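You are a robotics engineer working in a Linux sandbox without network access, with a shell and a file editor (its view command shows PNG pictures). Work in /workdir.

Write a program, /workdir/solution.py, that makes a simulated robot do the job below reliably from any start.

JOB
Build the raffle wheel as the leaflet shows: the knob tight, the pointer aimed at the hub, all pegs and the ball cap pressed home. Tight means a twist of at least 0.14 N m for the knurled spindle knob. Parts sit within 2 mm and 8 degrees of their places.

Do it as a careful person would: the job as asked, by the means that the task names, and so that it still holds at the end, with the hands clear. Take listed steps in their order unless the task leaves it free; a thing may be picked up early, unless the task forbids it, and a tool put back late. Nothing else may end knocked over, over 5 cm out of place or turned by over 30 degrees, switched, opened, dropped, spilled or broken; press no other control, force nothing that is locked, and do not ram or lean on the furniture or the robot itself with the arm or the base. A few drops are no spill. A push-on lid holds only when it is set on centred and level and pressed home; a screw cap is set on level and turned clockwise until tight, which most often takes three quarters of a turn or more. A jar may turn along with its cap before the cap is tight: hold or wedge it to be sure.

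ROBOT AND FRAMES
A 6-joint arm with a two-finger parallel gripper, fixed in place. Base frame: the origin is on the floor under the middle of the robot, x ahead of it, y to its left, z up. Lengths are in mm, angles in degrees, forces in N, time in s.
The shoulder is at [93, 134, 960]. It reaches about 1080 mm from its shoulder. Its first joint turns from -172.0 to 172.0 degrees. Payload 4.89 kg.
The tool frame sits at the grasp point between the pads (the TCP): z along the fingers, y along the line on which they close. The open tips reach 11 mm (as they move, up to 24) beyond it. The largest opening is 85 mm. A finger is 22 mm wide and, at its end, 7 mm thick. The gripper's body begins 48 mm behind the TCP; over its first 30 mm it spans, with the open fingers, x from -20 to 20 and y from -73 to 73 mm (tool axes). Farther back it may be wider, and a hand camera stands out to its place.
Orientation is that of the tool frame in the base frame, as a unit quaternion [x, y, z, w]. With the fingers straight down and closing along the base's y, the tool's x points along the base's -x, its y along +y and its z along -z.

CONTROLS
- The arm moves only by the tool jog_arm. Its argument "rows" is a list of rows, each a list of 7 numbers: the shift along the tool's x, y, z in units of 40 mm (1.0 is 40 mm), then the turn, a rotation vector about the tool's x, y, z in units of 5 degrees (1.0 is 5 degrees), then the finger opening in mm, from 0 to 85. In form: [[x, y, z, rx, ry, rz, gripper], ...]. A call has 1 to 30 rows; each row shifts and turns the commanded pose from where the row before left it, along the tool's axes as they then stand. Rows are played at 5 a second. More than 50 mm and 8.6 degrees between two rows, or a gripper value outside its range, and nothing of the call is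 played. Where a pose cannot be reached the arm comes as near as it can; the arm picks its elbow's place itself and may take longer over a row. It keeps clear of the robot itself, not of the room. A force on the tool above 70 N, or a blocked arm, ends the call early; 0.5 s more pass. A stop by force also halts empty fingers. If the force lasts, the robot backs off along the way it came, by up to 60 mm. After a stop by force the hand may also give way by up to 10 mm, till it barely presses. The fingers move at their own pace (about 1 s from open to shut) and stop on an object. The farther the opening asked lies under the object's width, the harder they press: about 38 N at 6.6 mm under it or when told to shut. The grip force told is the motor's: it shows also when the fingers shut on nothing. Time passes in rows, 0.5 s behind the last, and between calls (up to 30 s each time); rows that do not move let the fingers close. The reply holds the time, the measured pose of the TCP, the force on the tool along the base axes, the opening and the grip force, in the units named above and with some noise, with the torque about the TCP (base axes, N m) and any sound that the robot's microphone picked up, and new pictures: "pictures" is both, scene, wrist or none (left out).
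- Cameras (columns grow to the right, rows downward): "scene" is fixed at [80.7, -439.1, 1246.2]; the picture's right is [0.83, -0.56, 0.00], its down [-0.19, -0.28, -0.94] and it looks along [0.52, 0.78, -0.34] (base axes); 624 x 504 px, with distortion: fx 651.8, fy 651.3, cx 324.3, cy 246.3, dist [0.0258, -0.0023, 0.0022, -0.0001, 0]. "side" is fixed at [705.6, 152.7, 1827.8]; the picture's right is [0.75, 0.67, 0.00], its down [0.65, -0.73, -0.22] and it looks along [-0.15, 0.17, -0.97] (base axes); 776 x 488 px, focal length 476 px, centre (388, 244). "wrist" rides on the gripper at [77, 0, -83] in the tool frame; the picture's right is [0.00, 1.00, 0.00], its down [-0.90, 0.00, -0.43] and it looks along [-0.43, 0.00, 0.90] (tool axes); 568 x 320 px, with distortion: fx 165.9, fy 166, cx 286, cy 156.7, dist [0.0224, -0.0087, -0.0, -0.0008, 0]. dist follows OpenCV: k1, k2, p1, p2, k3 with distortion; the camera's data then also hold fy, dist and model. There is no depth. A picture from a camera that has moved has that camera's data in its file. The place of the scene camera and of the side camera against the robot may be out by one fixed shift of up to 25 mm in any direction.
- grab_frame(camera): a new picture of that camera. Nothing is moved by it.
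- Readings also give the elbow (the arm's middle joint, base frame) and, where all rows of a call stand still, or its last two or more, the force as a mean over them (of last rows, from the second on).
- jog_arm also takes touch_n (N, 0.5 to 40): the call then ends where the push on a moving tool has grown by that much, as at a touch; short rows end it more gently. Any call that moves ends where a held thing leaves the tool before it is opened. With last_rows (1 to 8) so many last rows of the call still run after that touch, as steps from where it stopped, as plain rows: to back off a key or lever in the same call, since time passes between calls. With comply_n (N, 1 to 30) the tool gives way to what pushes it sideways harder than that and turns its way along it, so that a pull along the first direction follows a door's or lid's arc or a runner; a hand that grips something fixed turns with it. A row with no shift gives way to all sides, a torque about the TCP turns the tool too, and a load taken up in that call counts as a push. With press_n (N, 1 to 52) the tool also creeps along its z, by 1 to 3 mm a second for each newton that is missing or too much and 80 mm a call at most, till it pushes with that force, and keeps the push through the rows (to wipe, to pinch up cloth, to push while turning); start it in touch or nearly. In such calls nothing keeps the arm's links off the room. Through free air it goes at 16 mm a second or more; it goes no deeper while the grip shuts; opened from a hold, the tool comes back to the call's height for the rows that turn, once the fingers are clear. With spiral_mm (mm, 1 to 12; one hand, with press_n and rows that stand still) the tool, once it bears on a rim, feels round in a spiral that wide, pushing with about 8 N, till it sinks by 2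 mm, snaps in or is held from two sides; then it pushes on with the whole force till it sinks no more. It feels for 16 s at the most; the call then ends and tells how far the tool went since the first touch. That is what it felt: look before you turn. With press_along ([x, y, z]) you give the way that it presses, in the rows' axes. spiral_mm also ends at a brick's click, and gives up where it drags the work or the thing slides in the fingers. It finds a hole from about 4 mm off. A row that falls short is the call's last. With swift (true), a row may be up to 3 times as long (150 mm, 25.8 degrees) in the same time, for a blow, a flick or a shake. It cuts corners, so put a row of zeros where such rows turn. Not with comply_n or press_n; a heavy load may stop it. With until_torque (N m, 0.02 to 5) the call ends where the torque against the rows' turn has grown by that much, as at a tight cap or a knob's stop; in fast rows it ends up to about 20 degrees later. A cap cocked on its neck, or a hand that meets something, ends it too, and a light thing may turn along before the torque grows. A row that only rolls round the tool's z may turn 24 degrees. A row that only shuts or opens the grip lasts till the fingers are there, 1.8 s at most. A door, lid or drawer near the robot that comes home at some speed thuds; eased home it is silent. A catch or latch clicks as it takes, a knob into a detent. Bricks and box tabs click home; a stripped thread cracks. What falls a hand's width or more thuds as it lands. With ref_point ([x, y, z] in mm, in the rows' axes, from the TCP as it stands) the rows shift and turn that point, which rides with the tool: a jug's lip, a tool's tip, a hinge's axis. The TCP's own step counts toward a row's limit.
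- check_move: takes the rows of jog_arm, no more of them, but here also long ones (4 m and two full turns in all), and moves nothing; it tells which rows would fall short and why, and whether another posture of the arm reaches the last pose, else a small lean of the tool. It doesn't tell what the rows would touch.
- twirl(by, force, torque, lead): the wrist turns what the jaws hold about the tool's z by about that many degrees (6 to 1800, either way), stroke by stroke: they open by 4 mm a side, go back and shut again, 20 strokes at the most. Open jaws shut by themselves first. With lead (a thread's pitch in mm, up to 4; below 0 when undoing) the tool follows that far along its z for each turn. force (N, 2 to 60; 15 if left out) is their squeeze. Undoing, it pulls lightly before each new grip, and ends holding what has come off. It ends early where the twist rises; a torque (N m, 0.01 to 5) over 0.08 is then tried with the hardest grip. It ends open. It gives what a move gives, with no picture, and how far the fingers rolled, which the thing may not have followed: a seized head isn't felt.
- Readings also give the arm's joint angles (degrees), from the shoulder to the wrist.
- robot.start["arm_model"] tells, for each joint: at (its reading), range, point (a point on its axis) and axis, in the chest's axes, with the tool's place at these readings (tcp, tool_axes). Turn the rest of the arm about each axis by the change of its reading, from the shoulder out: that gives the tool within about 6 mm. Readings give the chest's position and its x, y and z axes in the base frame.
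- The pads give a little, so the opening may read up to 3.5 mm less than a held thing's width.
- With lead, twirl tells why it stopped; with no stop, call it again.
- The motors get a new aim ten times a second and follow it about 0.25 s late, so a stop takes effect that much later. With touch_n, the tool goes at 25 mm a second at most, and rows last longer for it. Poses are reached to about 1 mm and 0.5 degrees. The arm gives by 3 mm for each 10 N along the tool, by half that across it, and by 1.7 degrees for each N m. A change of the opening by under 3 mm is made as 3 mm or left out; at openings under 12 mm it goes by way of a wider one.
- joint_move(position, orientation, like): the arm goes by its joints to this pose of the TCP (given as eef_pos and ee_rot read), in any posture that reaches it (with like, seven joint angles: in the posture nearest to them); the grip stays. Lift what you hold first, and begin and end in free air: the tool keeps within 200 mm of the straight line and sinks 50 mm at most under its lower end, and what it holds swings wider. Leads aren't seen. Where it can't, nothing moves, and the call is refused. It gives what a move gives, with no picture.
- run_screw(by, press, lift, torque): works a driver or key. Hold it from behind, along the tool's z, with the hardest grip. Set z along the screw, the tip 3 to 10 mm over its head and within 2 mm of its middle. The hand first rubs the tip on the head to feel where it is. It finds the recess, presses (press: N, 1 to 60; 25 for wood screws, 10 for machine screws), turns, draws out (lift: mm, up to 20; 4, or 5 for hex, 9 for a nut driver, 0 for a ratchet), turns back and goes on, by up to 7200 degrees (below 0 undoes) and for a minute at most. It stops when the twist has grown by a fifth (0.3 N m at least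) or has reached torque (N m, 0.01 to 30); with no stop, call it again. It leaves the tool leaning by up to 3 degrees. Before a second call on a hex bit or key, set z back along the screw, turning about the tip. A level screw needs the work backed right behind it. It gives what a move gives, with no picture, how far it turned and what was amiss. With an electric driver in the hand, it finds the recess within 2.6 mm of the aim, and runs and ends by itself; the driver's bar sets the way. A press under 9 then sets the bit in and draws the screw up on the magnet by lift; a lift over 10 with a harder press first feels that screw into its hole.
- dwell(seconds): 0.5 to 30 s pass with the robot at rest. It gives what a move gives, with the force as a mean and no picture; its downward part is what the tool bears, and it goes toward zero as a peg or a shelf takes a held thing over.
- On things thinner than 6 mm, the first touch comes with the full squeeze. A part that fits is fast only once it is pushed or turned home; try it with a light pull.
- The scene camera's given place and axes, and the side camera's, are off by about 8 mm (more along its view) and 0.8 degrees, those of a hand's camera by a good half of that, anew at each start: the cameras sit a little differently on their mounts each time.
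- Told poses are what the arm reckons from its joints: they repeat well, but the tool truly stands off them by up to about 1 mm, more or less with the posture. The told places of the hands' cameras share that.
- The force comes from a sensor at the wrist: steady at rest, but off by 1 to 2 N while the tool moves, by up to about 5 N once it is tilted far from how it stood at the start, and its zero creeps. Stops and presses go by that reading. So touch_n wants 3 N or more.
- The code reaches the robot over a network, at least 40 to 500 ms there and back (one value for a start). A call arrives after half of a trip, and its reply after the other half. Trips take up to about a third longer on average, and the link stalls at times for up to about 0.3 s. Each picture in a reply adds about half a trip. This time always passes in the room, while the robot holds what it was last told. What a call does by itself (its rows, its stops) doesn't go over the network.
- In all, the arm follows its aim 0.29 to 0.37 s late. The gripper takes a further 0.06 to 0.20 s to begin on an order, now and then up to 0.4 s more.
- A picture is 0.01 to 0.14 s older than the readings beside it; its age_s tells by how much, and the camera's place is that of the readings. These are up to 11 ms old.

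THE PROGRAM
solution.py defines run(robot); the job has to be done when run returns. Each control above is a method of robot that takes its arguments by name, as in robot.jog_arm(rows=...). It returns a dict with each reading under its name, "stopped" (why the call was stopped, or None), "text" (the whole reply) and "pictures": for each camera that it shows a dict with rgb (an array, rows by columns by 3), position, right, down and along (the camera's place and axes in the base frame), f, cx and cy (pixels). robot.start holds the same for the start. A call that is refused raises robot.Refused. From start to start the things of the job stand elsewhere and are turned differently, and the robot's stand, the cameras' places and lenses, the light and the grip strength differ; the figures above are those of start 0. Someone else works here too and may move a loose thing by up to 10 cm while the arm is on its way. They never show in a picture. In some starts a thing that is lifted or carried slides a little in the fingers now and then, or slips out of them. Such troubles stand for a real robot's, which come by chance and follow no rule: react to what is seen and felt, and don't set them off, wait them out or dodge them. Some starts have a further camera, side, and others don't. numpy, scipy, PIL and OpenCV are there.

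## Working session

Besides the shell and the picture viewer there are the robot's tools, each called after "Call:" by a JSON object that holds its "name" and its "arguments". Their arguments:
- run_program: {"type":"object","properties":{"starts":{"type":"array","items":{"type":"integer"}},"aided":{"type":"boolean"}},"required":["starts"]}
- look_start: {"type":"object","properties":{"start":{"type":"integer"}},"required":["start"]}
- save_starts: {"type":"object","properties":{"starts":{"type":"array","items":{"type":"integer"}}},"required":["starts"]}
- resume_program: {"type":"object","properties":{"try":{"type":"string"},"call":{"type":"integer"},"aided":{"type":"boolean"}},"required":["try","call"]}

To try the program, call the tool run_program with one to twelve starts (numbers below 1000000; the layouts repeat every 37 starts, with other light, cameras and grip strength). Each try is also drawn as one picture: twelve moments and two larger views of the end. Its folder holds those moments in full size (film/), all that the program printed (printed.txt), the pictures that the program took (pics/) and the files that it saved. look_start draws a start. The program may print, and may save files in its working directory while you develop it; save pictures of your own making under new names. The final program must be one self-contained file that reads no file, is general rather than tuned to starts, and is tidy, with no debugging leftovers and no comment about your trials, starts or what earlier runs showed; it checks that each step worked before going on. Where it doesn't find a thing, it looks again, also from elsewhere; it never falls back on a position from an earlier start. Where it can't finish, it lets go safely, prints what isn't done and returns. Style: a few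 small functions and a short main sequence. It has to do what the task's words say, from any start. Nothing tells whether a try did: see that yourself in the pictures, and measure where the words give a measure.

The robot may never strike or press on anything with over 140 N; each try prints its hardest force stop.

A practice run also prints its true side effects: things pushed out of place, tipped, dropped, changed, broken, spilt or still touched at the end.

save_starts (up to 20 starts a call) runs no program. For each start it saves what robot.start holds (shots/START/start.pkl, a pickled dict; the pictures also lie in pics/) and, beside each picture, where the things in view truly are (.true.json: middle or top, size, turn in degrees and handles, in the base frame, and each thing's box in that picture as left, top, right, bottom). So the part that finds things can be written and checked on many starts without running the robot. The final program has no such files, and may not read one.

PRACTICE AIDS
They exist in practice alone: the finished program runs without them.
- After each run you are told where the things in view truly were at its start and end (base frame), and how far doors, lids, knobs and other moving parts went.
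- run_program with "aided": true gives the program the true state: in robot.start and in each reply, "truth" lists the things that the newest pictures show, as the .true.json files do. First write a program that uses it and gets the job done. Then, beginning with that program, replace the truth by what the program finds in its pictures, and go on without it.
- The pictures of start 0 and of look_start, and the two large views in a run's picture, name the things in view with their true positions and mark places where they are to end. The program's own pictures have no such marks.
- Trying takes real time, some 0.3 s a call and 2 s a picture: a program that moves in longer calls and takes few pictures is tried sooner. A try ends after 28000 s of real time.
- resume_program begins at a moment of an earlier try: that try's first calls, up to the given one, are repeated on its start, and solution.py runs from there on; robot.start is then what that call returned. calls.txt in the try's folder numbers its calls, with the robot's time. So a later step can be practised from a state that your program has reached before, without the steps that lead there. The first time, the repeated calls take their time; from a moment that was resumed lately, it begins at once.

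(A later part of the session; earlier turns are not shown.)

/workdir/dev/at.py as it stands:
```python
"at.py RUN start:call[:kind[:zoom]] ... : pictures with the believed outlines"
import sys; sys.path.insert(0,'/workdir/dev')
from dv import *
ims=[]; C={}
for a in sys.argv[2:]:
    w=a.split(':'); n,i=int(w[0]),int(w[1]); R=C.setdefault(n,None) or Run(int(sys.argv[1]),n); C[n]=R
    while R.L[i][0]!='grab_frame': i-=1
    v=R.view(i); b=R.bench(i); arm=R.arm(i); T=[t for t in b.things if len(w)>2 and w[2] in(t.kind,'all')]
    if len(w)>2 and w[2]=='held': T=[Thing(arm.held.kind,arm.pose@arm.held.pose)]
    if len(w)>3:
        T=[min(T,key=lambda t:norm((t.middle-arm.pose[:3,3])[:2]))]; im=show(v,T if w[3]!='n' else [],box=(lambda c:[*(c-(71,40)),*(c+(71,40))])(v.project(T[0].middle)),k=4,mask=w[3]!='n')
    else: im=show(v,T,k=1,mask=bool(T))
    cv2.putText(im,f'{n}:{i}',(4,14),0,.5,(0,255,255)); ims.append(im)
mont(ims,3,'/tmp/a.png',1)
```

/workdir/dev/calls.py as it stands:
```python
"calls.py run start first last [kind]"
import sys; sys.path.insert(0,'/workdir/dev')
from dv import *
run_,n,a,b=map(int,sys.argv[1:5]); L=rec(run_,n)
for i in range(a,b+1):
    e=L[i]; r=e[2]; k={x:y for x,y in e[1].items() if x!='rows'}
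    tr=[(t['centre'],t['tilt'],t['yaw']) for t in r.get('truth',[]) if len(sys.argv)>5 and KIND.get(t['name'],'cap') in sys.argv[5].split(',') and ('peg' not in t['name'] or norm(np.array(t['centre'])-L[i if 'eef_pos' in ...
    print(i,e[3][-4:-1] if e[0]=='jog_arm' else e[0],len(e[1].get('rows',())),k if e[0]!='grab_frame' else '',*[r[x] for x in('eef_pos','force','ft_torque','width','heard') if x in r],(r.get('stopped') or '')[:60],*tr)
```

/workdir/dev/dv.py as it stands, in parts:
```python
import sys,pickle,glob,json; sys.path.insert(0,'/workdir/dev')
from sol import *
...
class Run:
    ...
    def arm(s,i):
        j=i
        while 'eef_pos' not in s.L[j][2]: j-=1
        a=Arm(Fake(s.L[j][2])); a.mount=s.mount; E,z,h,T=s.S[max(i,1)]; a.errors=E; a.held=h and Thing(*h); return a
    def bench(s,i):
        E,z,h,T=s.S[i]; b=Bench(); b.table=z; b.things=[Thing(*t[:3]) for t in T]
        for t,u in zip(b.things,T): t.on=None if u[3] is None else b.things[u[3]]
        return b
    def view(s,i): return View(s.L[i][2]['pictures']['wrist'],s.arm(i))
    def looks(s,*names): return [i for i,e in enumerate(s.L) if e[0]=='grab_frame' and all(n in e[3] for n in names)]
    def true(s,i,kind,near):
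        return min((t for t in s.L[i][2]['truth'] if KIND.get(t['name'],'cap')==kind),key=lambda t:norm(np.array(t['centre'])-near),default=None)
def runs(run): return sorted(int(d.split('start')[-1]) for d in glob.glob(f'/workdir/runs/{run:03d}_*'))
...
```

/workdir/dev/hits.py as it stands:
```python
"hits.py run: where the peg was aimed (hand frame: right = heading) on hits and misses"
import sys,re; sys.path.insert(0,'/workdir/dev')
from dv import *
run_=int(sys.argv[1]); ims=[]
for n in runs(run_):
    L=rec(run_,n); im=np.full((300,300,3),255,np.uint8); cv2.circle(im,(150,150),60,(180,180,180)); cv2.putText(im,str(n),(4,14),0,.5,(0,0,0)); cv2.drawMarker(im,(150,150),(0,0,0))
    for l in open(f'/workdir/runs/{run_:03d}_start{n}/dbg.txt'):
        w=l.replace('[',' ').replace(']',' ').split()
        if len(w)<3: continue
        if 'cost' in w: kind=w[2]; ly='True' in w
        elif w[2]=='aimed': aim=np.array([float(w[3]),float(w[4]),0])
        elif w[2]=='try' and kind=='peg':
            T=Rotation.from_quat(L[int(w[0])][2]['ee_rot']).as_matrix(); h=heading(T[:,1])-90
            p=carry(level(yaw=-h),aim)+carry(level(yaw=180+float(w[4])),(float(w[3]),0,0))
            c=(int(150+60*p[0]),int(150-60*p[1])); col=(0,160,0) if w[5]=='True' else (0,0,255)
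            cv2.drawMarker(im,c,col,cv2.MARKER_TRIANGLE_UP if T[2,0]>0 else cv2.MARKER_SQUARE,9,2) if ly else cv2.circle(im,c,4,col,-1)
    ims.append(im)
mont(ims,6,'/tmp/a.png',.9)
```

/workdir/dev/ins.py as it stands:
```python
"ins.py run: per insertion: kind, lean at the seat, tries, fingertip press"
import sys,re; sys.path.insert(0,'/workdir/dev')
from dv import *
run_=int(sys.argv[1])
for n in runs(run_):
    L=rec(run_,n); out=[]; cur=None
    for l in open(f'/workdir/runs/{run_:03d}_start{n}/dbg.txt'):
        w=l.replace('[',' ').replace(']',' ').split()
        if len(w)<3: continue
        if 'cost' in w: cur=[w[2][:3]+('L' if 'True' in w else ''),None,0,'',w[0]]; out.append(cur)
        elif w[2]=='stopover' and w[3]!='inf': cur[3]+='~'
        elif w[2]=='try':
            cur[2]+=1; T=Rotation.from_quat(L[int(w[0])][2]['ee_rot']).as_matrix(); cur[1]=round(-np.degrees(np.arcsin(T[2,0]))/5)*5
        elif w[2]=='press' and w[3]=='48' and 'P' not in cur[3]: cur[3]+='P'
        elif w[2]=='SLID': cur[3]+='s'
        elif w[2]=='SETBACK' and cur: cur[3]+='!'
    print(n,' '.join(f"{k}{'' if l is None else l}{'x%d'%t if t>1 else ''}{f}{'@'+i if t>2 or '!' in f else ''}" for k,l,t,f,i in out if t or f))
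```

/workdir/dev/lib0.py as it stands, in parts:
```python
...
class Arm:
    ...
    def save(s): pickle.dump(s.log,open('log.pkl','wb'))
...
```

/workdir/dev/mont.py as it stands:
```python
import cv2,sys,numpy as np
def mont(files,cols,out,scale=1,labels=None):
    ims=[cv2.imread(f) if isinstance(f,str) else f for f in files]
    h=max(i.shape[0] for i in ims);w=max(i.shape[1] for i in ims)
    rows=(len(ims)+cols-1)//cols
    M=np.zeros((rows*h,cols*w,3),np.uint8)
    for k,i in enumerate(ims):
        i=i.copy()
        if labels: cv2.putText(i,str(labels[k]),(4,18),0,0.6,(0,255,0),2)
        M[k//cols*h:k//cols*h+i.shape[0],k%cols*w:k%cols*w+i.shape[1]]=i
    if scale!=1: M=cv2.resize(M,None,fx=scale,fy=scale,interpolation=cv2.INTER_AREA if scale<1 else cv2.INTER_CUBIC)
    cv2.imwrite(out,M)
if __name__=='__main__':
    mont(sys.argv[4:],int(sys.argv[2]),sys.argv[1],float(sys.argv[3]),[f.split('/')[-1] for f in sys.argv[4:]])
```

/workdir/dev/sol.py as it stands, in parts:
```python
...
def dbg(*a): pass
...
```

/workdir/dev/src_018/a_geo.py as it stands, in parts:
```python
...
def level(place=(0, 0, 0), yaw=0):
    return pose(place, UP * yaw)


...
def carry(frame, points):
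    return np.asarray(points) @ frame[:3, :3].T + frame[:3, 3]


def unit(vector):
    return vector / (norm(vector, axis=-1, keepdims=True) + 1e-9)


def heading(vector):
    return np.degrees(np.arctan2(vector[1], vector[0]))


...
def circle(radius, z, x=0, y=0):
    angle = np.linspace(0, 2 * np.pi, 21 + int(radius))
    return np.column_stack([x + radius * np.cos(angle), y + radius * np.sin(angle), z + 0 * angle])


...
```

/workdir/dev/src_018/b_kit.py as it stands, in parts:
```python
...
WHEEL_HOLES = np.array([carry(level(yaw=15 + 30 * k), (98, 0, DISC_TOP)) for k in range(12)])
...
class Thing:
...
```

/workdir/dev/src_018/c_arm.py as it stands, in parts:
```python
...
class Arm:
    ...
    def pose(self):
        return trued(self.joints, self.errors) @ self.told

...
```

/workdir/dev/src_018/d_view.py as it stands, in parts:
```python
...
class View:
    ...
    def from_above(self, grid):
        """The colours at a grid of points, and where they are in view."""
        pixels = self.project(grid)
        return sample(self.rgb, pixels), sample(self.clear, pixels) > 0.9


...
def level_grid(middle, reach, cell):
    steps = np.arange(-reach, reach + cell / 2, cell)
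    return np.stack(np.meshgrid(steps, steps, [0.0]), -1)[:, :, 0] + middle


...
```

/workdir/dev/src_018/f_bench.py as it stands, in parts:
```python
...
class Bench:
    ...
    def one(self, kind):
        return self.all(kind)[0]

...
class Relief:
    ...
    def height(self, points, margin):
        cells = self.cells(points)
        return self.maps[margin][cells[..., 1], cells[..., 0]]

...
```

```bash
cd /workdir && cat > dev/probe.py <<'EOF'
import sys,glob,numpy as np
P=[]
for d in sorted(glob.glob(f'/workdir/runs/{int(sys.argv[1]):03d}_*')):
    for l in open(d+'/dbg.txt'):
        w=l.replace('[',' ').replace(']',' ').split()
        if len(w)<3: continue
        if 'cost' in w: kind=w[2]+('L' if 'True' in w else '')
        if w[2]=='aimed' and kind[:3] in('peg','cap'): P.append(dict(n=d[-3:],i=w[0],k=kind,p=[],more=[],snap=False))
        if w[2]=='press':
            P[-1]['p' if int(w[3])<12 else 'more'].append((float(w[4]),float(w[5]))); P[-1]['snap']|='snap' in l
def sink(p,f):
    z=[a for a,b in p]; i=next((i for i,(a,b) in enumerate(p) if b>f),len(p)-1); return z[i]-z[-1]
if __name__=='__main__':
    for f in (1.8,2.5,3,3.5):
        print(f,'miss',np.sort([sink(p['p'],f) for p in P if not p['snap']])[-10:].round(1),'hit',np.sort([sink(p['p'],f) for p in P if p['snap'] and p['more']])[:24].round(1))
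    for p in P:
        if (p['snap'] and p['more'] and sink(p['p'],3)<1.3) or (not p['snap'] and sink(p['p'],3)>.8) or p['k']=='cap': print(p['n'],p['i'],p['k'],p['snap'],*[f'{a:.1f}:{b:.1f}' for a,b in p['p']],'|',*[f'{a:.1f}:{b:.0f}' for a,b in p['more'][:5]])
    print('end miss',np.percentile([p['p'][-1][0] for p in P if not p['snap']],(0,2,10,50,90,100)).round(1),'hit',np.percentile([p['p'][-1][0] for p in P if p['snap']],(0,10,50,75,90,100)).round(1))
EOF
python dev/probe.py 18
```

```text
1.8 miss [0.8 0.8 0.8 1.  1.1 1.2 1.4 1.5 1.5 1.8] hit [0.1 0.3 0.4 0.4 0.4 1.  1.7 1.7 1.7 1.8 1.9 1.9 1.9 2.  2.  2.1 2.1 2.1
 2.1 2.1 2.2 2.2 2.2 2.2]
2.5 miss [0.7 0.7 0.8 0.8 0.8 0.8 0.9 1.  1.2 1.4] hit [0.1 0.2 0.4 0.4 0.4 0.8 0.9 1.  1.4 1.5 1.7 1.7 1.7 1.7 1.7 1.7 1.7 1.7
 1.8 1.9 1.9 1.9 1.9 2. ]
3 miss [0.7 0.7 0.8 0.8 0.8 0.8 0.9 1.  1.2 1.4] hit [0.  0.  0.  0.1 0.2 0.4 0.4 0.8 0.8 0.9 0.9 0.9 1.  1.2 1.3 1.4 1.4 1.5
 1.5 1.7 1.7 1.7 1.7 1.7]
3.5 miss [0.6 0.6 0.7 0.7 0.8 0.8 0.8 0.9 1.  1.2] hit [-0.1  0.   0.   0.   0.1  0.2  0.3  0.5  0.8  0.8  0.9  0.9  0.9  0.9
  0.9  1.   1.   1.   1.   1.2  1.2  1.3  1.3  1.4]
118 302 pegL True 4.7:0.5 3.2:1.3 1.2:2.2 1.1:5.4 0.9:8.4 | 0.3:5 -4.5:0 -5.1:4 6.5:0 3.5:1
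118 722 cap True 8.5:3.0 8.1:6.4 4.3:0.1 2.1:2.2 2.0:6.6 2.0:9.0 | 1.9:5 0.8:9
119 280 pegL True 5.5:0.4 3.3:2.8 2.4:4.0 1.8:5.7 1.1:8.0 | -0.4:3 -1.3:8 -5.2:3
120 916 cap True 6.5:-0.2 4.7:0.5 2.0:0.6 1.9:4.6 1.9:6.8 1.8:9.0 | 1.8:4 1.6:10 0.7:12
121 777 peg True 4.5:1.1 3.9:2.7 3.0:4.4 2.6:6.1 2.2:8.6 | 0.5:3 0.0:7 -4.1:3
121 804 peg True 6.0:1.8 4.7:3.4 4.2:6.2 3.9:6.9 3.7:9.0 | -0.0:-0 -1.3:-2 -4.0:1
121 972 peg True 5.3:0.4 4.4:2.9 3.3:4.7 2.8:5.9 2.4:6.5 2.1:8.8 | 0.7:3 -0.2:7 -1.0:10 -4.5:8
122 237 pegL True 5.3:0.4 4.0:2.1 2.6:5.9 2.4:6.5 1.7:9.3 | -0.2:2 -0.9:7 -5.1:4
122 749 cap True 7.9:2.8 7.8:6.4 4.1:1.8 3.5:2.2 2.1:3.1 2.0:7.0 2.0:9.0 | 1.9:4 1.8:10 0.7:11
123 346 pegL True 5.8:-0.5 2.9:0.2 2.0:2.9 1.6:8.9 | 1.6:6 -2.3:1 -6.2:-2
123 413 pegL False 5.4:1.4 5.2:5.6 4.3:7.3 4.2:9.8 |
123 494 pegL True 5.6:0.4 3.4:1.6 2.1:3.3 2.0:6.0 1.7:10.7 | 1.6:5 0.4:8 -5.6:0 5.7:0 3.8:-0
123 573 peg True 5.3:1.6 4.0:2.7 3.2:5.2 2.7:5.6 2.4:6.8 2.3:9.3 | 0.5:3 -0.3:7 -1.9:8 -3.8:9 -7.6:7
123 920 cap True 7.8:2.8 5.3:0.0 2.8:-0.3 2.1:3.0 2.0:6.8 2.0:8.8 | 1.9:4 1.5:11 0.7:13
124 311 pegL True 4.8:0.0 2.9:0.4 2.0:3.5 1.6:7.8 1.6:10.9 | 1.2:5 -0.8:7 -7.7:-4
124 685 peg False 5.5:1.0 3.9:3.6 3.2:5.5 2.7:8.0 |
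124 846 cap True 8.4:3.0 7.9:4.9 3.6:-1.3 1.9:0.9 1.8:6.4 1.8:8.4 | 1.7:4 1.6:10 0.7:13
125 580 peg True 5.5:2.6 4.1:5.0 3.4:6.6 3.2:8.1 | 1.8:2 0.9:6 -2.8:2
140 417 pegL True 4.9:0.3 2.8:0.7 1.9:2.6 0.3:1.7 -1.2:3.6 | -2.7:3 -5.3:2 6.2:-0 3.1:-0 0.1:-0
140 563 pegL True 4.4:0.4 2.7:0.3 0.8:2.1 -0.3:3.8 -1.1:5.3 | -3.0:2 -6.0:1
140 746 peg False 5.3:1.9 4.7:3.9 4.4:6.2 4.2:7.0 3.8:8.7 |
141 593 peg False 5.4:1.0 4.2:3.2 3.5:5.0 3.0:5.8 2.8:8.6 |
141 1076 cap True 7.7:1.5 7.3:3.7 3.8:0.3 2.0:1.2 1.9:4.7 1.8:7.0 1.6:9.0 | 1.6:7 1.4:11 1.1:16 0.2:19
146 754 cap False 8.3:4.0 8.0:6.6 7.5:8.0 |
146 767 cap True 8.7:2.4 7.8:5.2 7.5:6.0 3.3:-0.5 2.1:3.2 2.0:5.7 2.0:7.8 1.9:9.9 | 1.9:5 1.8:10 1.0:14
end miss [1.  2.2 2.7 4.2 5.3 7.5] hit [-2.8 -1.4  0.9  1.6  2.2  3.7]
```

```bash
cd /workdir && sed -n '/^\[312 /,/^\[345 /p;/^\[476 .*cost/,/^\[480 .*SETB/p;/^\[605 /,/^\[640 /p' runs/018_start121/dbg.txt | grep -v press | cut -c1-150; cat > /tmp/t.py <<'EOF'
import sys; sys.path.insert(0,'/workdir/dev')
from dv import *
# truth against belief at each first try
for n in runs(18):
    R=Run(18,n); out=[]; acc=[]
    for l in open(f'/workdir/runs/018_start{n}/dbg.txt'):
        w=l.replace('[',' ').replace(']',' ').split()
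        if len(w)<3: continue
        if 'cost' in w:
            if acc: a=np.mean(acc,0); out.append(f'{"L" if ly else "S"}x{tries}({a[0]:.1f},{a[1]:.1f},{a[2]:.1f};t{a[3]:.0f})')
            kind=w[2]; ly='True' in w; acc=[]; tries=0
        elif w[2]=='aimed' and kind=='peg':
            tries+=1
            for i in range(int(w[0])-5,int(w[0])+2):
                if R.L[i][0]!='jog_arm' or i not in R.S: continue
                a=R.arm(i); p=Thing('peg',a.pose@a.held.pose); t=R.true(i,'peg',p.middle)
                if t and norm(t['centre']-p.middle)<10: acc.append([*carry(level(yaw=90-heading(a.pose[:,1])),t['centre']-p.middle),t['tilt']])
    print(n,*out)
EOF
python /tmp/t.py
```

```text
[312 639] standing rack [-0.23 -0.23 -0.21 -0.17 -0.16  0.72  0.73  0.8   0.8   0.84  0.87  0.92]
[312 639] standing wheel [0.12 0.12 0.13 0.16 0.17 0.18 0.19 0.25 0.25 0.28 0.3  0.79]
[312 639] collar 0 []
[312 639] pointer 1 [0.73 0.37 0.32]
[312 639] pillar 1 [0.71 0.31 0.2 ]
[312 639] knob 0 []
[312 639] washer 0 []
[312 639] cap 1 [0.64 0.19 0.19]
[312 639] peg 3 [0.81 0.72 0.67 0.63 0.5 ]
[312 639] peg [598.8  472.68 756.45] True cost inf
[312 639]  stopover 226.46
[314 673]   refresh peg 0.9 [ 0.31 -0.2  -0.  ] [-0.14  0.    0.  ]
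[316 674]   refresh peg 0.88 [ 0.33  0.21 -0.02] [-0.91  0.    0.  ]
[318 679]   touched -0.45 -0.02
[318 679]   refresh peg 0.88 [ 0.07  0.01 -0.  ] [-0.19  0.    0.  ]
[319 680]   grip 12.1 [-1.0, 2.1, -1.0] [-0.05  0.51 -1.09]
[324 693] peg [567.78 342.02 756.45] True cost 125.39
[326 698]   refresh peg 0.75 [-0.07  0.77 -0.  ] [-0.47  0.    0.  ]
[328 699]   refresh peg 0.76 [ 0.    0.06 -0.09] [0.04 0.   0.  ]
[330 703]   touched -0.72 -0.09
[330 703]   refresh peg 0.76 [-0.72 -0.12 -0.  ] [0.52 0.   0.  ]
[331 705]   grip 12.1 [-0.1, 2.1, -0.6] [ 0.73 -0.55 -1.08]
[333 706]   in hand 0.1 0.32 1.15 [-0.87  0.   -0.42] 0.0
[335 711]   in hand 0.22 0.25 0.17 [-0.06  0.   -0.15] -0.0
[335 711]   refresh wheel 0.75 [-0.74  0.49  0.33] [-0.08  0.01  0.04]
[338 715]   in hand 0.18 0.17 0.49 [ 0.34 -0.    0.22] -0.0
[338 715]   refresh wheel 0.75 [-0.24 -0.15 -0.02] [-0.1  -0.25  0.34]
[340 718]    aimed [-0.06  0.16 12.  ]
[476 882] peg [796.84 386.73 756.45] True cost 135.29
[478 910]   refresh peg 0.91 [-1.57  0.37 -0.  ] [2.94 0.   0.  ]
[480 911]   refresh peg 0.49 [-0.03  0.02 -0.03] [-0.01  0.   -0.  ]
[480 911] SETBACK the peg is not where it was
[605 1092] peg [244.64 294.04 756.45] True cost inf
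[605 1092]  stopover 152.9
[607 1111]   refresh peg 0.9 [-0.   1.2 -0. ] [ 1.07  0.   -0.  ]
[609 1112]   refresh peg 0.91 [-0.09 -0.08 -0.01] [-0.21  0.   -0.  ]
[611 1116]   touched -0.61 -0.01
[611 1116]   refresh peg 0.91 [ 0.16  0.03 -0.  ] [-0.03  0.   -0.  ]
[612 1118]   grip 12.1 [0.1, 1.7, -0.4] [-0.79  0.2  -1.26]
[617 1127] peg [ 68.75 449.84 756.45] True cost 120.62
[619 1131]   refresh peg 0.49 [2.15 1.81 0.  ] [-12.95  -0.     0.  ]
[621 1132]   refresh peg 0.55 [-0.24 -2.8   0.07] [-16.42   0.    -0.  ]
[623 1137]   touched -0.5 0.07
[623 1137]   refresh peg 0.54 [ 0.3   0.14 -0.  ] [-0.37  0.   -0.  ]
[624 1138]   grip 11.5 [0.6, -1.3, 3.2] [-1.53 -4.83 -1.19]
[626 1140]   in hand 0.21 0.3 0.68 [-0.48  0.   -0.29] 0.0
[628 1144]   in hand 0.23 0.24 0.32 [ 0.22 -0.    0.14] -0.0
[628 1144]   refresh wheel 0.74 [-0.34 -1.07  0.3 ] [-0.04  0.06  0.66]
[631 1149]   in hand 0.19 0.24 0.52 [ 0.37 -0.    0.23] -0.0
[631 1149]   refresh wheel 0.75 [0.14 0.05 0.16] [0.05 0.02 0.15]
[633 1151]    aimed [-0.03  0.75 11.44]
[637 1155]    try 0 0 False [ 0.52 -0.34  3.84] [-1.7, 3.3, 5.8]
[639 1157]   in hand 0.2 0.24 0.46 [ 0.32 -0.    0.2 ] -0.0
[641 1159]   in hand 0.13 0.24 0.67 [0.48 0.   0.28] -0.0
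[641 1159]   refresh wheel 0.72 [-0.17 -0.02 -0.01] [-0.1   0.1   0.07]
[644 1162]   in hand 0.19 0.24 0.52 [ 0.36 -0.    0.22] -0.0
[644 1162]   refresh wheel 0.74 [ 0.13  0.09 -0.13] [ 0.06 -0.02  0.04]
[646 1164]    aimed [ 0.56 -0.19 12.49]
[650 1169]    try 1.2 0 False [-0.34  0.19  3.68] [-1.2, 3.7, 6.9]
[652 1170]   in hand 0.21 0.24 0.59 [0.42 0.   0.25] -0.0
[654 1173]   in hand 0.25 0.25 0.26 [0.18 0.   0.11] -0.0
[654 1173]   refresh wheel 0.78 [0.12 0.16 0.11] [-0.05  0.    0.09]
[657 1175]   in hand 0.16 0.24 0.47 [ 0.33 -0.    0.2 ] -0.0
[657 1175]   refresh wheel 0.77 [0.17 0.07 0.04] [ 0.    0.   -0.01]
[659 1178]    aimed [-0.54  1.27 11.4 ]
[664 1183]    try 1.2 180 False [ 0.95 -0.28  2.88] [-1.0, 3.6, 7.3]
[666 1184]   in hand 0.17 0.24 0.54 [0.39 0.   0.23] -0.0
[668 1187]   in hand 0.24 0.28 0.23 [ 0.18 -0.    0.07] -0.0
[668 1187]   refresh wheel 0.78 [-0.07  0.26  0.19] [-0.03 -0.06 -0.34]
[671 1190]   in hand 0.14 0.24 0.6 [0.42 0.   0.25] -0.0
[671 1190]   refresh wheel 0.75 [ 0.25 -0.08 -0.07] [0.07 0.02 0.  ]
[673 1192]    aimed [ 0.18 -0.76 11.98]
[677 1196]    try 1.2 60 False [-0.47  0.36  3.67] [-1.1, 3.2, 6.7]
[679 1198]   in hand 0.16 0.24 0.54 [0.38 0.   0.22] -0.0
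[681 1200]   in hand 0.25 0.24 0.27 [0.19 0.   0.11] -0.0
[681 1200]   refresh wheel 0.76 [-0.13 -0.79  0.14] [-0.06 -0.01  0.63]
[684 1203]   in hand 0.15 0.24 0.5 [ 0.35 -0.    0.22] -0.0
[684 1203]   refresh wheel 0.75 [-0.09  0.38 -0.06] [ 0.03  0.04 -0.02]
[686 1206]    aimed [-0.21  0.75 13.1 ]
[691 1211]    try 1.2 240 False [ 0.44 -0.13  3.3 ] [-0.8, 3.1, 7.1]
[693 1212]   in hand 0.25 0.27 0.41 [ 0.3  -0.    0.16] -0.0
[695 1215]   in hand 0.24 0.24 0.25 [0.18 0.   0.1 ] -0.0
[695 1215]   refresh wheel 0.77 [0.26 0.08 0.03] [-0.01  0.04 -0.22]
[698 1219]   in hand 0.15 0.24 0.59 [0.42 0.   0.25] -0.0
[698 1219]   refresh wheel 0.76 [-0.32  0.01 -0.28] [ 0.16 -0.03  0.08]
[700 1222]    aimed [ 0.4  -0.51 13.  ]
[704 1226]    try 1.2 120 False [0.31 1.27 3.72] [-1.1, 3.3, 7.0]
[706 1228]   in hand 0.16 0.24 0.54 [0.38 0.   0.23] -0.0
[708 1230]   in hand 0.23 0.24 0.27 [ 0.19 -0.    0.12] -0.0
[708 1230]   refresh wheel 0.77 [0.1  0.01 0.01] [-0.07  0.13  0.08]
[711 1233]   in hand 0.16 0.24 0.53 [ 0.37 -0.    0.23] -0.0
[711 1233]   refresh wheel 0.76 [-0.01 -0.04 -0.01] [ 0.05 -0.03 -0.1 ]
[713 1236]    aimed [-0.03 -0.79 12.58]
[718 1241]    try 1.2 300 False [0.28 1.26 3.5 ] [-1.5, 3.3, 7.7]
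[719 1242] SETBACK the peg did not go home
[739 1271] base [0.7]
[745 1282] base [0.49 0.48]
[745 1282] wheel [0.73]
[745 1282] rack [0.7]
[761 1302] standing rack [-0.25 -0.2  -0.2  -0.2  -0.18  0.7   0.7   0.73  0.73  0.73  0.78  0.79]
[761 1302] standing wheel [0.1  0.11 0.14 0.15 0.16 0.22 0.22 0.23 0.27 0.66 0.72 0.78]
[761 1302] collar 0 []
[761 1302] pointer 1 [0.74 0.39 0.3 ]
[761 1302] pillar 1 [0.67 0.28 0.27]
[761 1302] knob 0 []
[761 1302] washer 0 []
[761 1302] cap 1 [0.73]
[761 1302] peg 1 [0.4  0.38 0.37]
[761 1302] peg [621.5  554.96 772.95] False cost 20.56
[763 1324]   refresh peg 0.84 [-1.23 -0.14  0.  ] [ 0. -0. -0.]
[765 1326]   refresh peg 0.84 [-0.4  -0.1   0.02] [-0. -0. -0.]
[768 1331]   grip 11.5 [0.6, -1.3, 2.6] [ 0.16 -0.13 -0.28]
[770 1333]   in hand 0.14 0.32 1.25 [ 0.79 -0.    0.63] -0.0
[772 1338]   in hand 0.15 0.15 0.67 [-0.44 -0.   -0.31] -0.0
[772 1338]   refresh wheel 0.78 [-0.56 -0.32 -0.01] [ 0.05 -0.33 -0.05]
[775 1340]   in hand 0.28 0.27 0.14 [-0.05 -0.   -0.13] 0.0
[775 1340]   refresh wheel 0.77 [-0.03 -0.16  0.16] [ 0.05 -0.29  0.07]
[777 1343]    aimed [ 0.25  0.28 11.16]
[786 1352]    try 0 0 True [ 0.53  0.78 -3.99] [0.5, -0.8, 14.4]
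[788 1356] peg [621.88 601.16 772.95] False cost 22.08
[790 1360]   refresh peg 0.9 [-1.97 -0.84  0.  ] [-0.  0.  0.]
[792 1362]   refresh peg 0.87 [0.01 0.38 0.01] [-0.  0.  0.]
[795 1367]   grip 11.5 [0.6, -1.8, 2.2] [-0.16 -0.4  -0.27]
[797 1369]   in hand 0.06 0.27 1.1 [ 0.67 -0.    0.58] -0.0
[799 1372]   in hand 0.29 0.35 0.44 [0.26 0.   0.25] -0.0
[799 1372]   refresh wheel 0.85 [ 1.08 -0.44  0.06] [ 0.07  0.01 -0.73]
[802 1375]   in hand 0.22 0.35 0.84 [ 0.55 -0.    0.4 ] 0.0
[802 1375]   refresh wheel 0.85 [-0.1  -0.16  0.21] [-0.11 -0.04  0.24]
[804 1378]    aimed [-0.14 -0.63 12.15]
[813 1386]    try 0 0 True [-1.15  0.29 -4.04] [-3.5, -3.6, 12.3]
[815 1390] peg [667.71 554.93 772.95] False cost 23.82
[817 1394]   refresh peg 0.8 [-1.61  0.58  0.  ] [-0. -0. -0.]
[819 1396]   refresh peg 0.74 [-0.11 -0.55  0.02] [-0. -0.  0.]
[822 1401]   grip 11.5 [0.3, -1.8, 2.2] [ 0.01 -0.   -0.41]
[824 1402]   in hand 0.24 0.39 0.67 [ 0.46 -0.    0.29] 0.0
[826 1407]   in hand 0.1 0.42 1.65 [ 1.03 -0.    0.84] -0.0
[826 1407]   refresh wheel 0.77 [-0.45  0.26 -0.09] [0.11 0.02 0.21]
[829 1410]   in hand 0.15 0.26 0.59 [-0.44 -0.   -0.21] -0.0
[829 1410]   refresh wheel 0.76 [-0.24 -0.01  0.07] [0.02 0.04 0.02]
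[831 1412]    aimed [-0.72 -0.24 11.61]
[836 1417]    try 0 0 False [0.32 0.36 3.53] [-1.4, -2.4, 12.4]
[838 1418]   in hand 0.22 0.25 0.57 [-0.43 -0.   -0.19] -0.0
[840 1421]   in hand 0.05 0.42 1.75 [ 1.14 -0.    0.85] 0.0
[840 1421]   refresh wheel 0.75 [ 0.6   0.15 -0.05] [ 0.05 -0.07  0.48]
[843 1424]   in hand 0.21 0.38 0.93 [ 0.6  -0.    0.45] 0.0
[843 1424]   refresh wheel 0.76 [-0.04 -0.11 -0.1 ] [ 0.04 -0.01 -0.08]
[845 1426]    aimed [ 0.04 -0.39 13.13]
[850 1431]    try 1.2 0 False [-0.41  0.57  4.57] [-0.6, -3.2, 12.7]
[852 1433]   in hand 0.23 0.4 1.35 [0.81 0.   0.73] -0.0
[854 1435]   in hand 0.07 0.41 1.56 [0.94 0.   0.85] -0.0
[854 1435]   refresh wheel 0.77 [-0.26  0.03  0.21] [-0.03 -0.06 -0.15]
[857 1438]   in hand 0.31 0.36 0.77 [ 0.49 -0.    0.38] 0.0
[857 1438]   refresh wheel 0.75 [-0.04 -0.07 -0.11] [ 0.09 -0.04 -0.06]
[859 1440]    aimed [ 0.71 -0.54 11.97]
[869 1450]    try 1.2 180 True [-0.02  1.5  -4.96] [2.1, -1.3, 11.7]
[871 1454] peg [758.69 600.82 772.95] False cost 28.77
[873 1459]   refresh peg 0.9 [-0.8  -0.56  0.  ] [-0. -0. -0.]
[875 1462]   refresh peg 0.84 [0.03 0.25 0.02] [-0. -0. -0.]
[878 1466]   grip 11.5 [0.7, -2.0, 2.3] [ 0.19 -0.44 -0.45]
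[880 1468]   in hand 0.09 0.37 1.46 [ 0.96 -0.    0.68] 0.0
[882 1472]   in hand 0.08 0.42 1.18 [ 0.73 -0.    0.61] -0.0
[882 1472]   refresh wheel 0.87 [-0.04  0.39  0.29] [-0.12  0.01 -0.93]
[885 1476]   in hand 0.2 0.2 0.09 [-0.08 -0.   -0.01] -0.0
[885 1476]   refresh wheel 0.84 [ 0.16 -0.01  0.09] [-0.07 -0.01 -0.13]
[887 1478]    aimed [ 0.03  0.17 11.78]
[892 1483]    try 0 0 False [-0.96 -0.61  3.78] [-2.7, -4.6, 10.9]
[894 1484]   in hand 0.17 0.2 0.37 [0.21 0.   0.21] -0.0
[896 1487]   in hand 0.13 0.48 1.13 [ 0.68 -0.    0.6 ] -0.0
[896 1487]   refresh wheel 0.86 [-0.65 -0.35  0.21] [-0.1  -0.    0.08]
[899 1490]   in hand 0.21 0.21 0.01 [-0.04  0.    0.04] -0.0
[899 1490]   refresh wheel 0.85 [ 0.28 -0.01 -0.14] [ 0.1   0.02 -0.19]
[901 1492]    aimed [ 0.34  0.1  13.26]
[906 1498]    try 1.2 0 False [-1.36 -0.4   3.97] [-2.9, -4.8, 10.7]
[908 1499]   in hand 0.21 0.23 0.35 [-0.26  0.   -0.12] -0.0
[910 1502]   in hand 0.09 0.44 1.22 [0.74 0.   0.65] -0.0
[910 1502]   refresh wheel 0.88 [-0.28 -0.06  0.29] [-0.12  0.05  0.13]
[913 1505]   in hand 0.21 0.21 0.02 [-0.06  0.    0.06] -0.0
[913 1505]   refresh wheel 0.85 [ 0.28  0.18 -0.15] [ 0.07  0.04 -0.22]
[915 1507]    aimed [ 0.06 -0.12 12.39]
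[926 1518]    try 1.2 180 True [-0.65  0.22 -4.78] [-0.1, -3.1, 13.2]
[928 1522] peg [667.41 600.99 772.95] False cost 26.03
[930 1526]   refresh peg 0.93 [-1.27 -0.97  0.  ] [ 0. -0.  0.]
[932 1528]   refresh peg 0.73 [-0.03 -0.21  0.03] [ 0. -0. -0.]
[935 1533]   grip 11.5 [0.5, -1.5, 2.2] [-0.49  0.3   0.05]
[937 1535]   in hand 0.29 0.36 0.35 [0.19 0.   0.22] -0.0
[939 1539]   in hand 0.21 0.35 0.74 [0.45 0.   0.4 ] -0.0
[939 1539]   refresh wheel 0.79 [ 0.6  -0.72 -0.05] [0.07 0.07 0.62]
[942 1542]   in hand 0.27 0.29 0.21 [-0.21  0.   -0.  ] -0.0
[942 1542]   refresh wheel 0.82 [ 0.09  0.03 -0.33] [ 0.14 -0.01  0.11]
[944 1544]    aimed [-0.07 -0.29 13.61]
[949 1549]    try 0 0 False [0.57 0.96 4.39] [0.0, -2.5, 10.6]
[951 1550]   in hand 0.33 0.41 0.35 [-0.3   0.   -0.07] -0.0
[953 1553]   in hand 0.28 0.43 0.87 [0.47 0.   0.55] -0.0
[953 1553]   refresh wheel 0.82 [-0.74  0.93  0.13] [-0.    0.09 -0.25]
[956 1556]   in hand 0.28 0.35 0.51 [-0.43  0.   -0.12] -0.0
[956 1556]   refresh wheel 0.82 [ 0.23 -0.23 -0.27] [ 0.07 -0.09  0.15]
[958 1558]    aimed [ 0.27 -0.4  12.88]
[963 1563]    try 1.2 0 False [0.14 1.15 4.54] [0.5, -2.2, 11.0]
[965 1565]   in hand 0.29 0.34 0.52 [-0.44  0.   -0.12] -0.0
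[967 1567]   in hand 0.29 0.38 0.73 [ 0.45 -0.    0.39] -0.0
[967 1567]   refresh wheel 0.79 [-0.08  0.27  0.11] [-0.01  0.06  0.01]
[970 1570]   in hand 0.26 0.34 0.51 [-0.4  -0.   -0.15] -0.0
[970 1570]   refresh wheel 0.77 [ 0.31 -0.34 -0.25] [ 0.05 -0.11  0.18]
[972 1572]    aimed [-0.96  0.39 12.41]
[983 1583]    try 1.2 180 True [ 1.28  1.3  -4.37] [2.3, -3.5, 18.7]
[985 1587] peg [713.33 555.12 772.95] False cost 26.2
[987 1591]   refresh peg 0.88 [-1.26 -0.39  0.  ] [ 0.  0. -0.]
[989 1593]   refresh peg 0.85 [-0.23  0.21  0.02] [-0. -0. -0.]
[992 1598]   grip 11.5 [0.3, -1.4, 2.6] [-0.08 -0.    0.04]
[994 1600]   in hand 0.23 0.24 0.06 [-0.08 -0.    0.03] -0.0
[996 1604]   in hand 0.18 0.26 1.94 [1.22 0.   0.99] -0.0
[996 1604]   refresh wheel 0.84 [-0.07 -0.19  0.13] [-0.04  0.06  0.5 ]
[999 1607]   in hand 0.11 0.33 1.72 [1.09 0.   0.87] -0.0
[999 1607]   refresh wheel 0.86 [-0.27 -0.01  0.23] [-0.08  0.11  0.18]
[1001 1609]    aimed [ 0.02 -0.3  11.84]
[1010 1618]    try 0 0 True [ 0.04  1.43 -3.54] [0.4, -0.6, 8.6]
[1012 1622] peg [713.16 601.16 772.95] False cost 28.69
[1014 1626]   refresh peg 0.89 [-0.77 -0.51  0.  ] [ 0. -0.  0.]
[1016 1628]   refresh peg 0.93 [-0.14  0.18  0.02] [ 0. -0.  0.]
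[1019 1633]   grip 11.5 [0.3, -2.1, 1.8] [-0.27 -0.28  0.04]
[1021 1634]   in hand 0.21 0.3 1.05 [-0.75 -0.   -0.41] -0.0
[1023 1639]   in hand 0.29 0.25 1.62 [ 0.97 -0.    0.89] -0.0
[1023 1639]   refresh wheel 0.83 [ 0.24 -0.13 -0.12] [ 0.05 -0.02 -0.34]
[1026 1642]   in hand 0.25 0.2 2.08 [1.3  0.   1.08] -0.0
[1026 1642]   refresh wheel 0.82 [ 0.08 -0.17 -0.19] [-0.1  -0.14  0.29]
[1028 1645]    aimed [ 0.09 -0.17 12.26]
[1037 1654]    try 0 0 True [-0.6   1.07 -4.02] [1.0, -1.0, 9.5]
[1039 1657] SETBACK no peg was found
[1057 1676] base [0.61]
[1063 1688] base [0.49]
[1063 1688] wheel [0.68]
[1063 1688] rack [0.88]
[1079 1707] standing rack [-0.23 -0.22 -0.21 -0.21 -0.21 -0.21 -0.2  -0.2  -0.2  -0.17 -0.17 -0.11]
[1079 1707] standing wheel [0.2  0.25 0.56 0.58 0.59 0.62 0.65 0.67 0.68 0.74 0.74 0.81]
[1079 1707] collar 0 []
[1079 1707] pointer 1 [0.73 0.48 0.28]
[1079 1707] pillar 1 [0.67 0.25 0.25]
[1079 1707] knob 0 []
[1079 1707] washer 0 []
[1079 1707] cap 1 [0.71]
[1079 1707] peg 1 [0.38 0.35 0.32]
[1079 1707] peg [478.94 489.13 776.85] True cost inf
[1079 1707]  stopover inf
[1079 1707] SETBACK the peg cannot be gripped
[1097 1750] base [0.67]
[1103 1762] base [0.47]
[1103 1762] wheel [0.67]
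[1103 1762] rack [0.88]
[1119 1780] standing rack [-0.19 -0.16 -0.15 -0.15 -0.14 -0.14 -0.14 -0.14 -0.14 -0.13 -0.12 -0.11]
[1119 1780] standing wheel [0.19 0.31 0.51 0.57 0.61 0.65 0.65 0.66 0.7  0.72 0.76 0.8 ]
[1119 1780] collar 0 []
[1119 1780] pointer 1 [0.71 0.5  0.32]
[1119 1780] pillar 1 [0.71 0.26 0.18]
[1119 1780] knob 0 []
[1119 1780] washer 0 []
[1119 1780] cap 1 [0.69]
[1119 1780] peg 1 [0.37 0.34 0.33]
[1119 1780] peg [308.07 545.22 800.73] True cost 155.55
[1122 1806]   refresh peg 0.46 [-1.59  1.45 -0.  ] [6.54 0.   0.  ]
[1124 1807]   refresh peg 0.45 [-0.19  0.11 -0.03] [ 4.83 -0.   -0.  ]
[1127 1813]   grip 0.0 [1.4, -1.1, 2.9] [-0.21 -1.01 -4.61]
[1127 1813] SETBACK the peg is not in the fingers
118 Lx1(-0.4,0.9,1.6;t0) Lx2(0.3,-1.0,1.3;t0) Lx1(0.3,1.0,1.9;t1) Lx1(0.4,-0.2,4.0;t1) Sx1(-0.4,-0.1,-0.3;t0) Sx1(-0.1,0.2,0.2;t0) Sx1(-0.1,0.0,-0.1;t0) Sx1(-0.4,0.7,-0.3;t1) Lx1(-0.5,-0.8,1.4;t0)
119 Lx1(-0.4,0.6,-0.8;t0) Lx2(0.5,-0.1,1.7;t0) Lx1(0.5,0.2,0.1;t0) Sx1(-0.0,0.1,-0.3;t1) Sx1(0.3,-0.2,-0.5;t0) Sx1(-0.1,-0.3,-0.5;t0) Sx1(-0.3,0.1,-0.1;t0) Sx1(0.2,0.3,-0.4;t0) Sx1(0.4,-0.3,-0.1;t0)
120 Lx4(0.2,-0.1,2.2;t0) Lx1(-0.2,-0.1,0.3;t1) Lx1(0.4,0.2,2.0;t1) Lx1(0.4,0.1,1.5;t0) Lx1(0.1,-0.2,2.1;t1) Sx3(-0.3,-0.0,-0.3;t0) Sx1(-0.3,0.2,0.1;t0) Sx4(-0.7,0.2,-0.2;t0) Sx1(-0.6,-0.0,-0.3;t0)
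121 Lx1(0.5,-0.1,0.8;t1) Lx1(0.3,0.2,0.9;t1) Lx7(0.4,-0.1,0.6;t1) Lx2(0.4,-0.5,0.8;t1) Lx1(0.5,0.1,1.1;t1) Lx7(-0.0,0.4,0.7;t1) Sx1(-1.0,-0.2,-0.4;t0) Sx1(-0.7,-0.5,-0.6;t0) Sx3(-1.1,-0.2,0.2;t0) Sx1(-1.2,-0.5,0.2;t0)
122 Lx1(0.4,0.1,1.1;t1) Lx2(0.3,-0.2,1.1;t0) Lx1(0.1,0.2,0.5;t1) Lx1(0.2,0.1,2.2;t1) Sx1(-0.4,-0.1,-0.7;t1) Sx6(-0.7,-0.1,-0.4;t0) Sx3(-0.4,-0.1,-0.7;t0) Sx1(-0.3,0.2,-0.5;t0) Sx1(-0.8,-0.1,-0.4;t1)
123 Lx1(0.8,0.2,0.4;t1) Lx7(-0.2,-0.4,1.8;t1) Lx1(-0.4,-0.2,1.1;t0) Lx3(-0.1,-0.1,-0.4;t1) Lx1(-0.9,0.0,1.8;t1) Lx2(-0.4,0.3,1.5;t0) Sx1(-2.0,0.0,-0.6;t0) Sx3(-1.5,-0.7,-0.7;t0) Sx1(-0.9,0.2,-0.4;t0)
124 Lx1(-0.3,-0.4,3.1;t1) Lx1(-0.1,-0.6,0.7;t1) Lx1(0.1,0.0,2.6;t1) Sx3(-0.3,0.3,-0.5;t0) Lx1(0.1,-0.4,1.8;t0) Sx1(-0.7,-0.3,-0.3;t0) Sx1(-0.6,-0.5,0.3;t0) Sx1(-0.5,-0.4,-0.5;t0) Sx6(-0.5,-0.3,-0.3;t0)
125 Lx1(0.3,0.3,0.7;t0) Lx1(-0.4,-0.1,0.1;t0) Lx4(0.2,0.3,0.7;t0) Lx1(0.8,0.0,1.2;t1) Sx2(-0.2,-0.1,-0.4;t0) Sx1(0.1,0.1,-0.7;t0) Sx1(-0.1,-0.2,-0.4;t0) Sx1(0.1,0.3,-0.4;t0) Sx1(-0.3,0.2,-0.6;t0)
140 Lx3(-0.7,-0.6,-0.7;t0) Lx1(0.9,0.1,2.3;t1) Lx1(-0.7,0.2,1.1;t1) Lx1(-0.4,-0.7,1.2;t1) Lx2(0.5,0.3,0.4;t1) Lx2(0.8,0.2,0.5;t1) Sx1(-0.1,-0.2,-1.0;t0) Sx2(-0.1,0.4,-0.7;t0) Sx3(-1.2,0.9,-0.6;t0) Sx1(-0.8,0.7,-0.5;t0)
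141 Lx1(0.4,0.1,3.1;t0) Lx2(-0.0,-0.0,1.9;t0) Lx1(-0.2,-0.2,2.6;t0) Sx3(-0.5,0.1,-0.1;t0) Sx5(-0.5,0.1,-0.1;t0) Sx1(-0.5,0.5,-0.1;t0) Sx1(-0.6,0.3,-0.3;t0) Sx3(-0.8,0.3,-0.3;t0) Sx3(-1.0,0.1,-0.3;t0)
143
146 Lx2(0.3,-0.3,1.5;t0) Lx2(0.1,-0.3,0.8;t0) Lx3(-0.1,0.1,2.5;t0) Lx1(-0.2,0.2,1.4;t1) Lx2(0.2,-0.6,-0.0;t0) Sx4(-0.1,-0.5,-0.4;t0) Sx3(-0.0,0.2,-0.2;t0) Sx1(-0.1,-0.5,-0.7;t0) Sx1(-0.3,-0.4,-0.1;t0)
```

```bash
cd /workdir
cat > /tmp/t.py <<'EOF'
import sys; sys.path.insert(0,'/workdir/dev')
from dv import *
D=[]; ims=[]
def hole_fit(v,c):
    g=level_grid(c,6,.25); im=np.log(v.from_above(g)[0].max(2).clip(0)+8)
    k=np.zeros((33,33),np.float32); r=np.hypot(*np.mgrid[-16:17,-16:17])*.25; k=((r<2.5)/(r<2.5).sum()-((r>3)&(r<4))/((r>3)&(r<4)).sum()).astype(np.float32)
    s=cv2.filter2D(im,-1,k)[12:-12,12:-12]; i=np.unravel_index(s.argmin(),s.shape); return g[12:-12,12:-12][i]-c,-s.min()
for n in runs(18):
    R=Run(18,n)
    for l in open(f'/workdir/runs/018_start{n}/dbg.txt'):
        w=l.replace('[',' ').replace(']',' ').split()
        if len(w)<3: continue
        if 'cost' in w: kind=w[2]; ly='True' in w; pid=w[0]
        elif w[2]=='aimed': i=int(w[0])
        elif w[2]=='try' and kind=='peg':
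            j=[k for k in R.looks('line_up') if k<i]; b=R.bench(i); wh=b.one('wheel')
            a=R.arm(i+2); foot=(a.pose@a.held.pose)[:3,3]; H=carry(wh.pose,WHEEL_HOLES); k=norm(H-foot,axis=1).argmin(); c=H[k]
            c1=carry(R.bench(j[-1]).one('wheel').pose,WHEEL_HOLES)[k]
            v=R.view(j[-2]); q,s=hole_fit(v,c); F=level(yaw=90-heading(a.pose[:,1]))
            D.append((n,int(pid),ly,w[5]=='True',*carry(F,foot-c)[:2],*carry(F,q)[:2],*carry(F,c1-c)[:2],s,*unit(v.pose[:3,3]-c)[2:]))
            if len(D)%5==0:
                im=cv2.resize(v.from_above(level_grid(c,8,.25))[0].clip(0,255).astype(np.uint8)[...,::-1],(130,130)); cv2.circle(im,(65,65),22,(255,255,0)); ims.append(im)
D=np.array(D,float); np.save('/tmp/D.npy',D); mont(ims,12,'/tmp/a.png',1)
def auc(d,h): return (d[h][:,None]<d[~h][None]).mean()
for ly in (0,1):
    E=D[D[:,2]==ly]; h=E[:,3]>0
    print(ly,'q mean',E[:,6:8].mean(0),'sd',E[:,6:8].std(0),'first view',E[:,8:10].mean(0),E[:,8:10].std(0),'steep',E[:,11].min(),E[:,11].mean())
    for name,p in (('now',E[:,4:6]),('local',E[:,4:6]-E[:,6:8]),('view1',E[:,4:6]-E[:,8:10])):
        best=max((auc(norm(p-(x,y),axis=1),h),x,y) for x in np.arange(-1.5,1.6,.25) for y in np.arange(-1,1.1,.25))
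        print(' ',name,round(auc(norm(p,axis=1),h),2),np.round(best,2),'hit mean',p[h].mean(0),'sd',p[h].std(0))
print(D[(D[:,0]==121)&np.isin(D[:,1],(324,617))][:,4:10])
EOF
python /tmp/t.py
```

```text
0 q mean [ 0.14 -0.14] sd [0.33 0.37] first view [ 0.02 -0.09] [0.27 0.25] steep 0.9768640380433701 0.9935755223504702
  now 0.67 [ 0.74  0.75 -0.25] hit mean [ 0.35 -0.07] sd [0.56 0.45]
  local 0.71 [0.76 0.5  0.  ] hit mean [0.25 0.06] sd [0.63 0.56]
  view1 0.68 [ 0.76  0.75 -0.25] hit mean [ 0.32 -0.03] sd [0.6 0.5]
1 q mean [-0.05 -0.15] sd [0.39 0.48] first view [-0.09 -0.11] [0.34 0.31] steep 0.5743318484849117 0.8675702900996822
  now 0.7 [ 0.78 -0.5   0.  ] hit mean [-0.36 -0.11] sd [0.68 0.48]
  local 0.67 [ 0.77 -0.75  0.  ] hit mean [-0.37  0.01] sd [0.78 0.5 ]
  view1 0.72 [ 0.76 -0.5   0.  ] hit mean [-0.26  0.01] sd [0.74 0.49]
[[-0.74  0.32 -0.64 -0.63 -0.5  -0.67]
 [-1.38 -0.24 -0.94 -0.43 -0.62 -0.44]
 [ 1.24 -1.27 -0.89 -0.67 -0.35 -0.43]
 [-0.67 -1.17 -0.56 -1.12  0.08 -0.61]
 [ 0.52  1.05 -0.56 -1.12  0.04 -0.54]
 [ 0.82 -1.88 -0.65 -0.62 -0.12 -0.21]
 [-0.95  1.2  -0.6  -0.88  0.35 -0.45]
 [ 0.62 -0.38 -0.15 -0.89 -0.17 -0.34]
 [-1.46 -0.8   0.07 -0.79 -0.1  -0.2 ]
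 [ 2.33 -0.23 -0.03 -0.56 -0.13 -0.12]
 [-1.37 -1.61 -0.35 -0.43 -0.25 -0.03]
 [ 1.05  0.7  -0.03 -0.56  0.24 -0.28]
 [ 0.71 -0.62  0.2  -0.46  0.27  0.  ]
 [-1.17  1.71  0.2  -0.46  0.04  0.22]]
```

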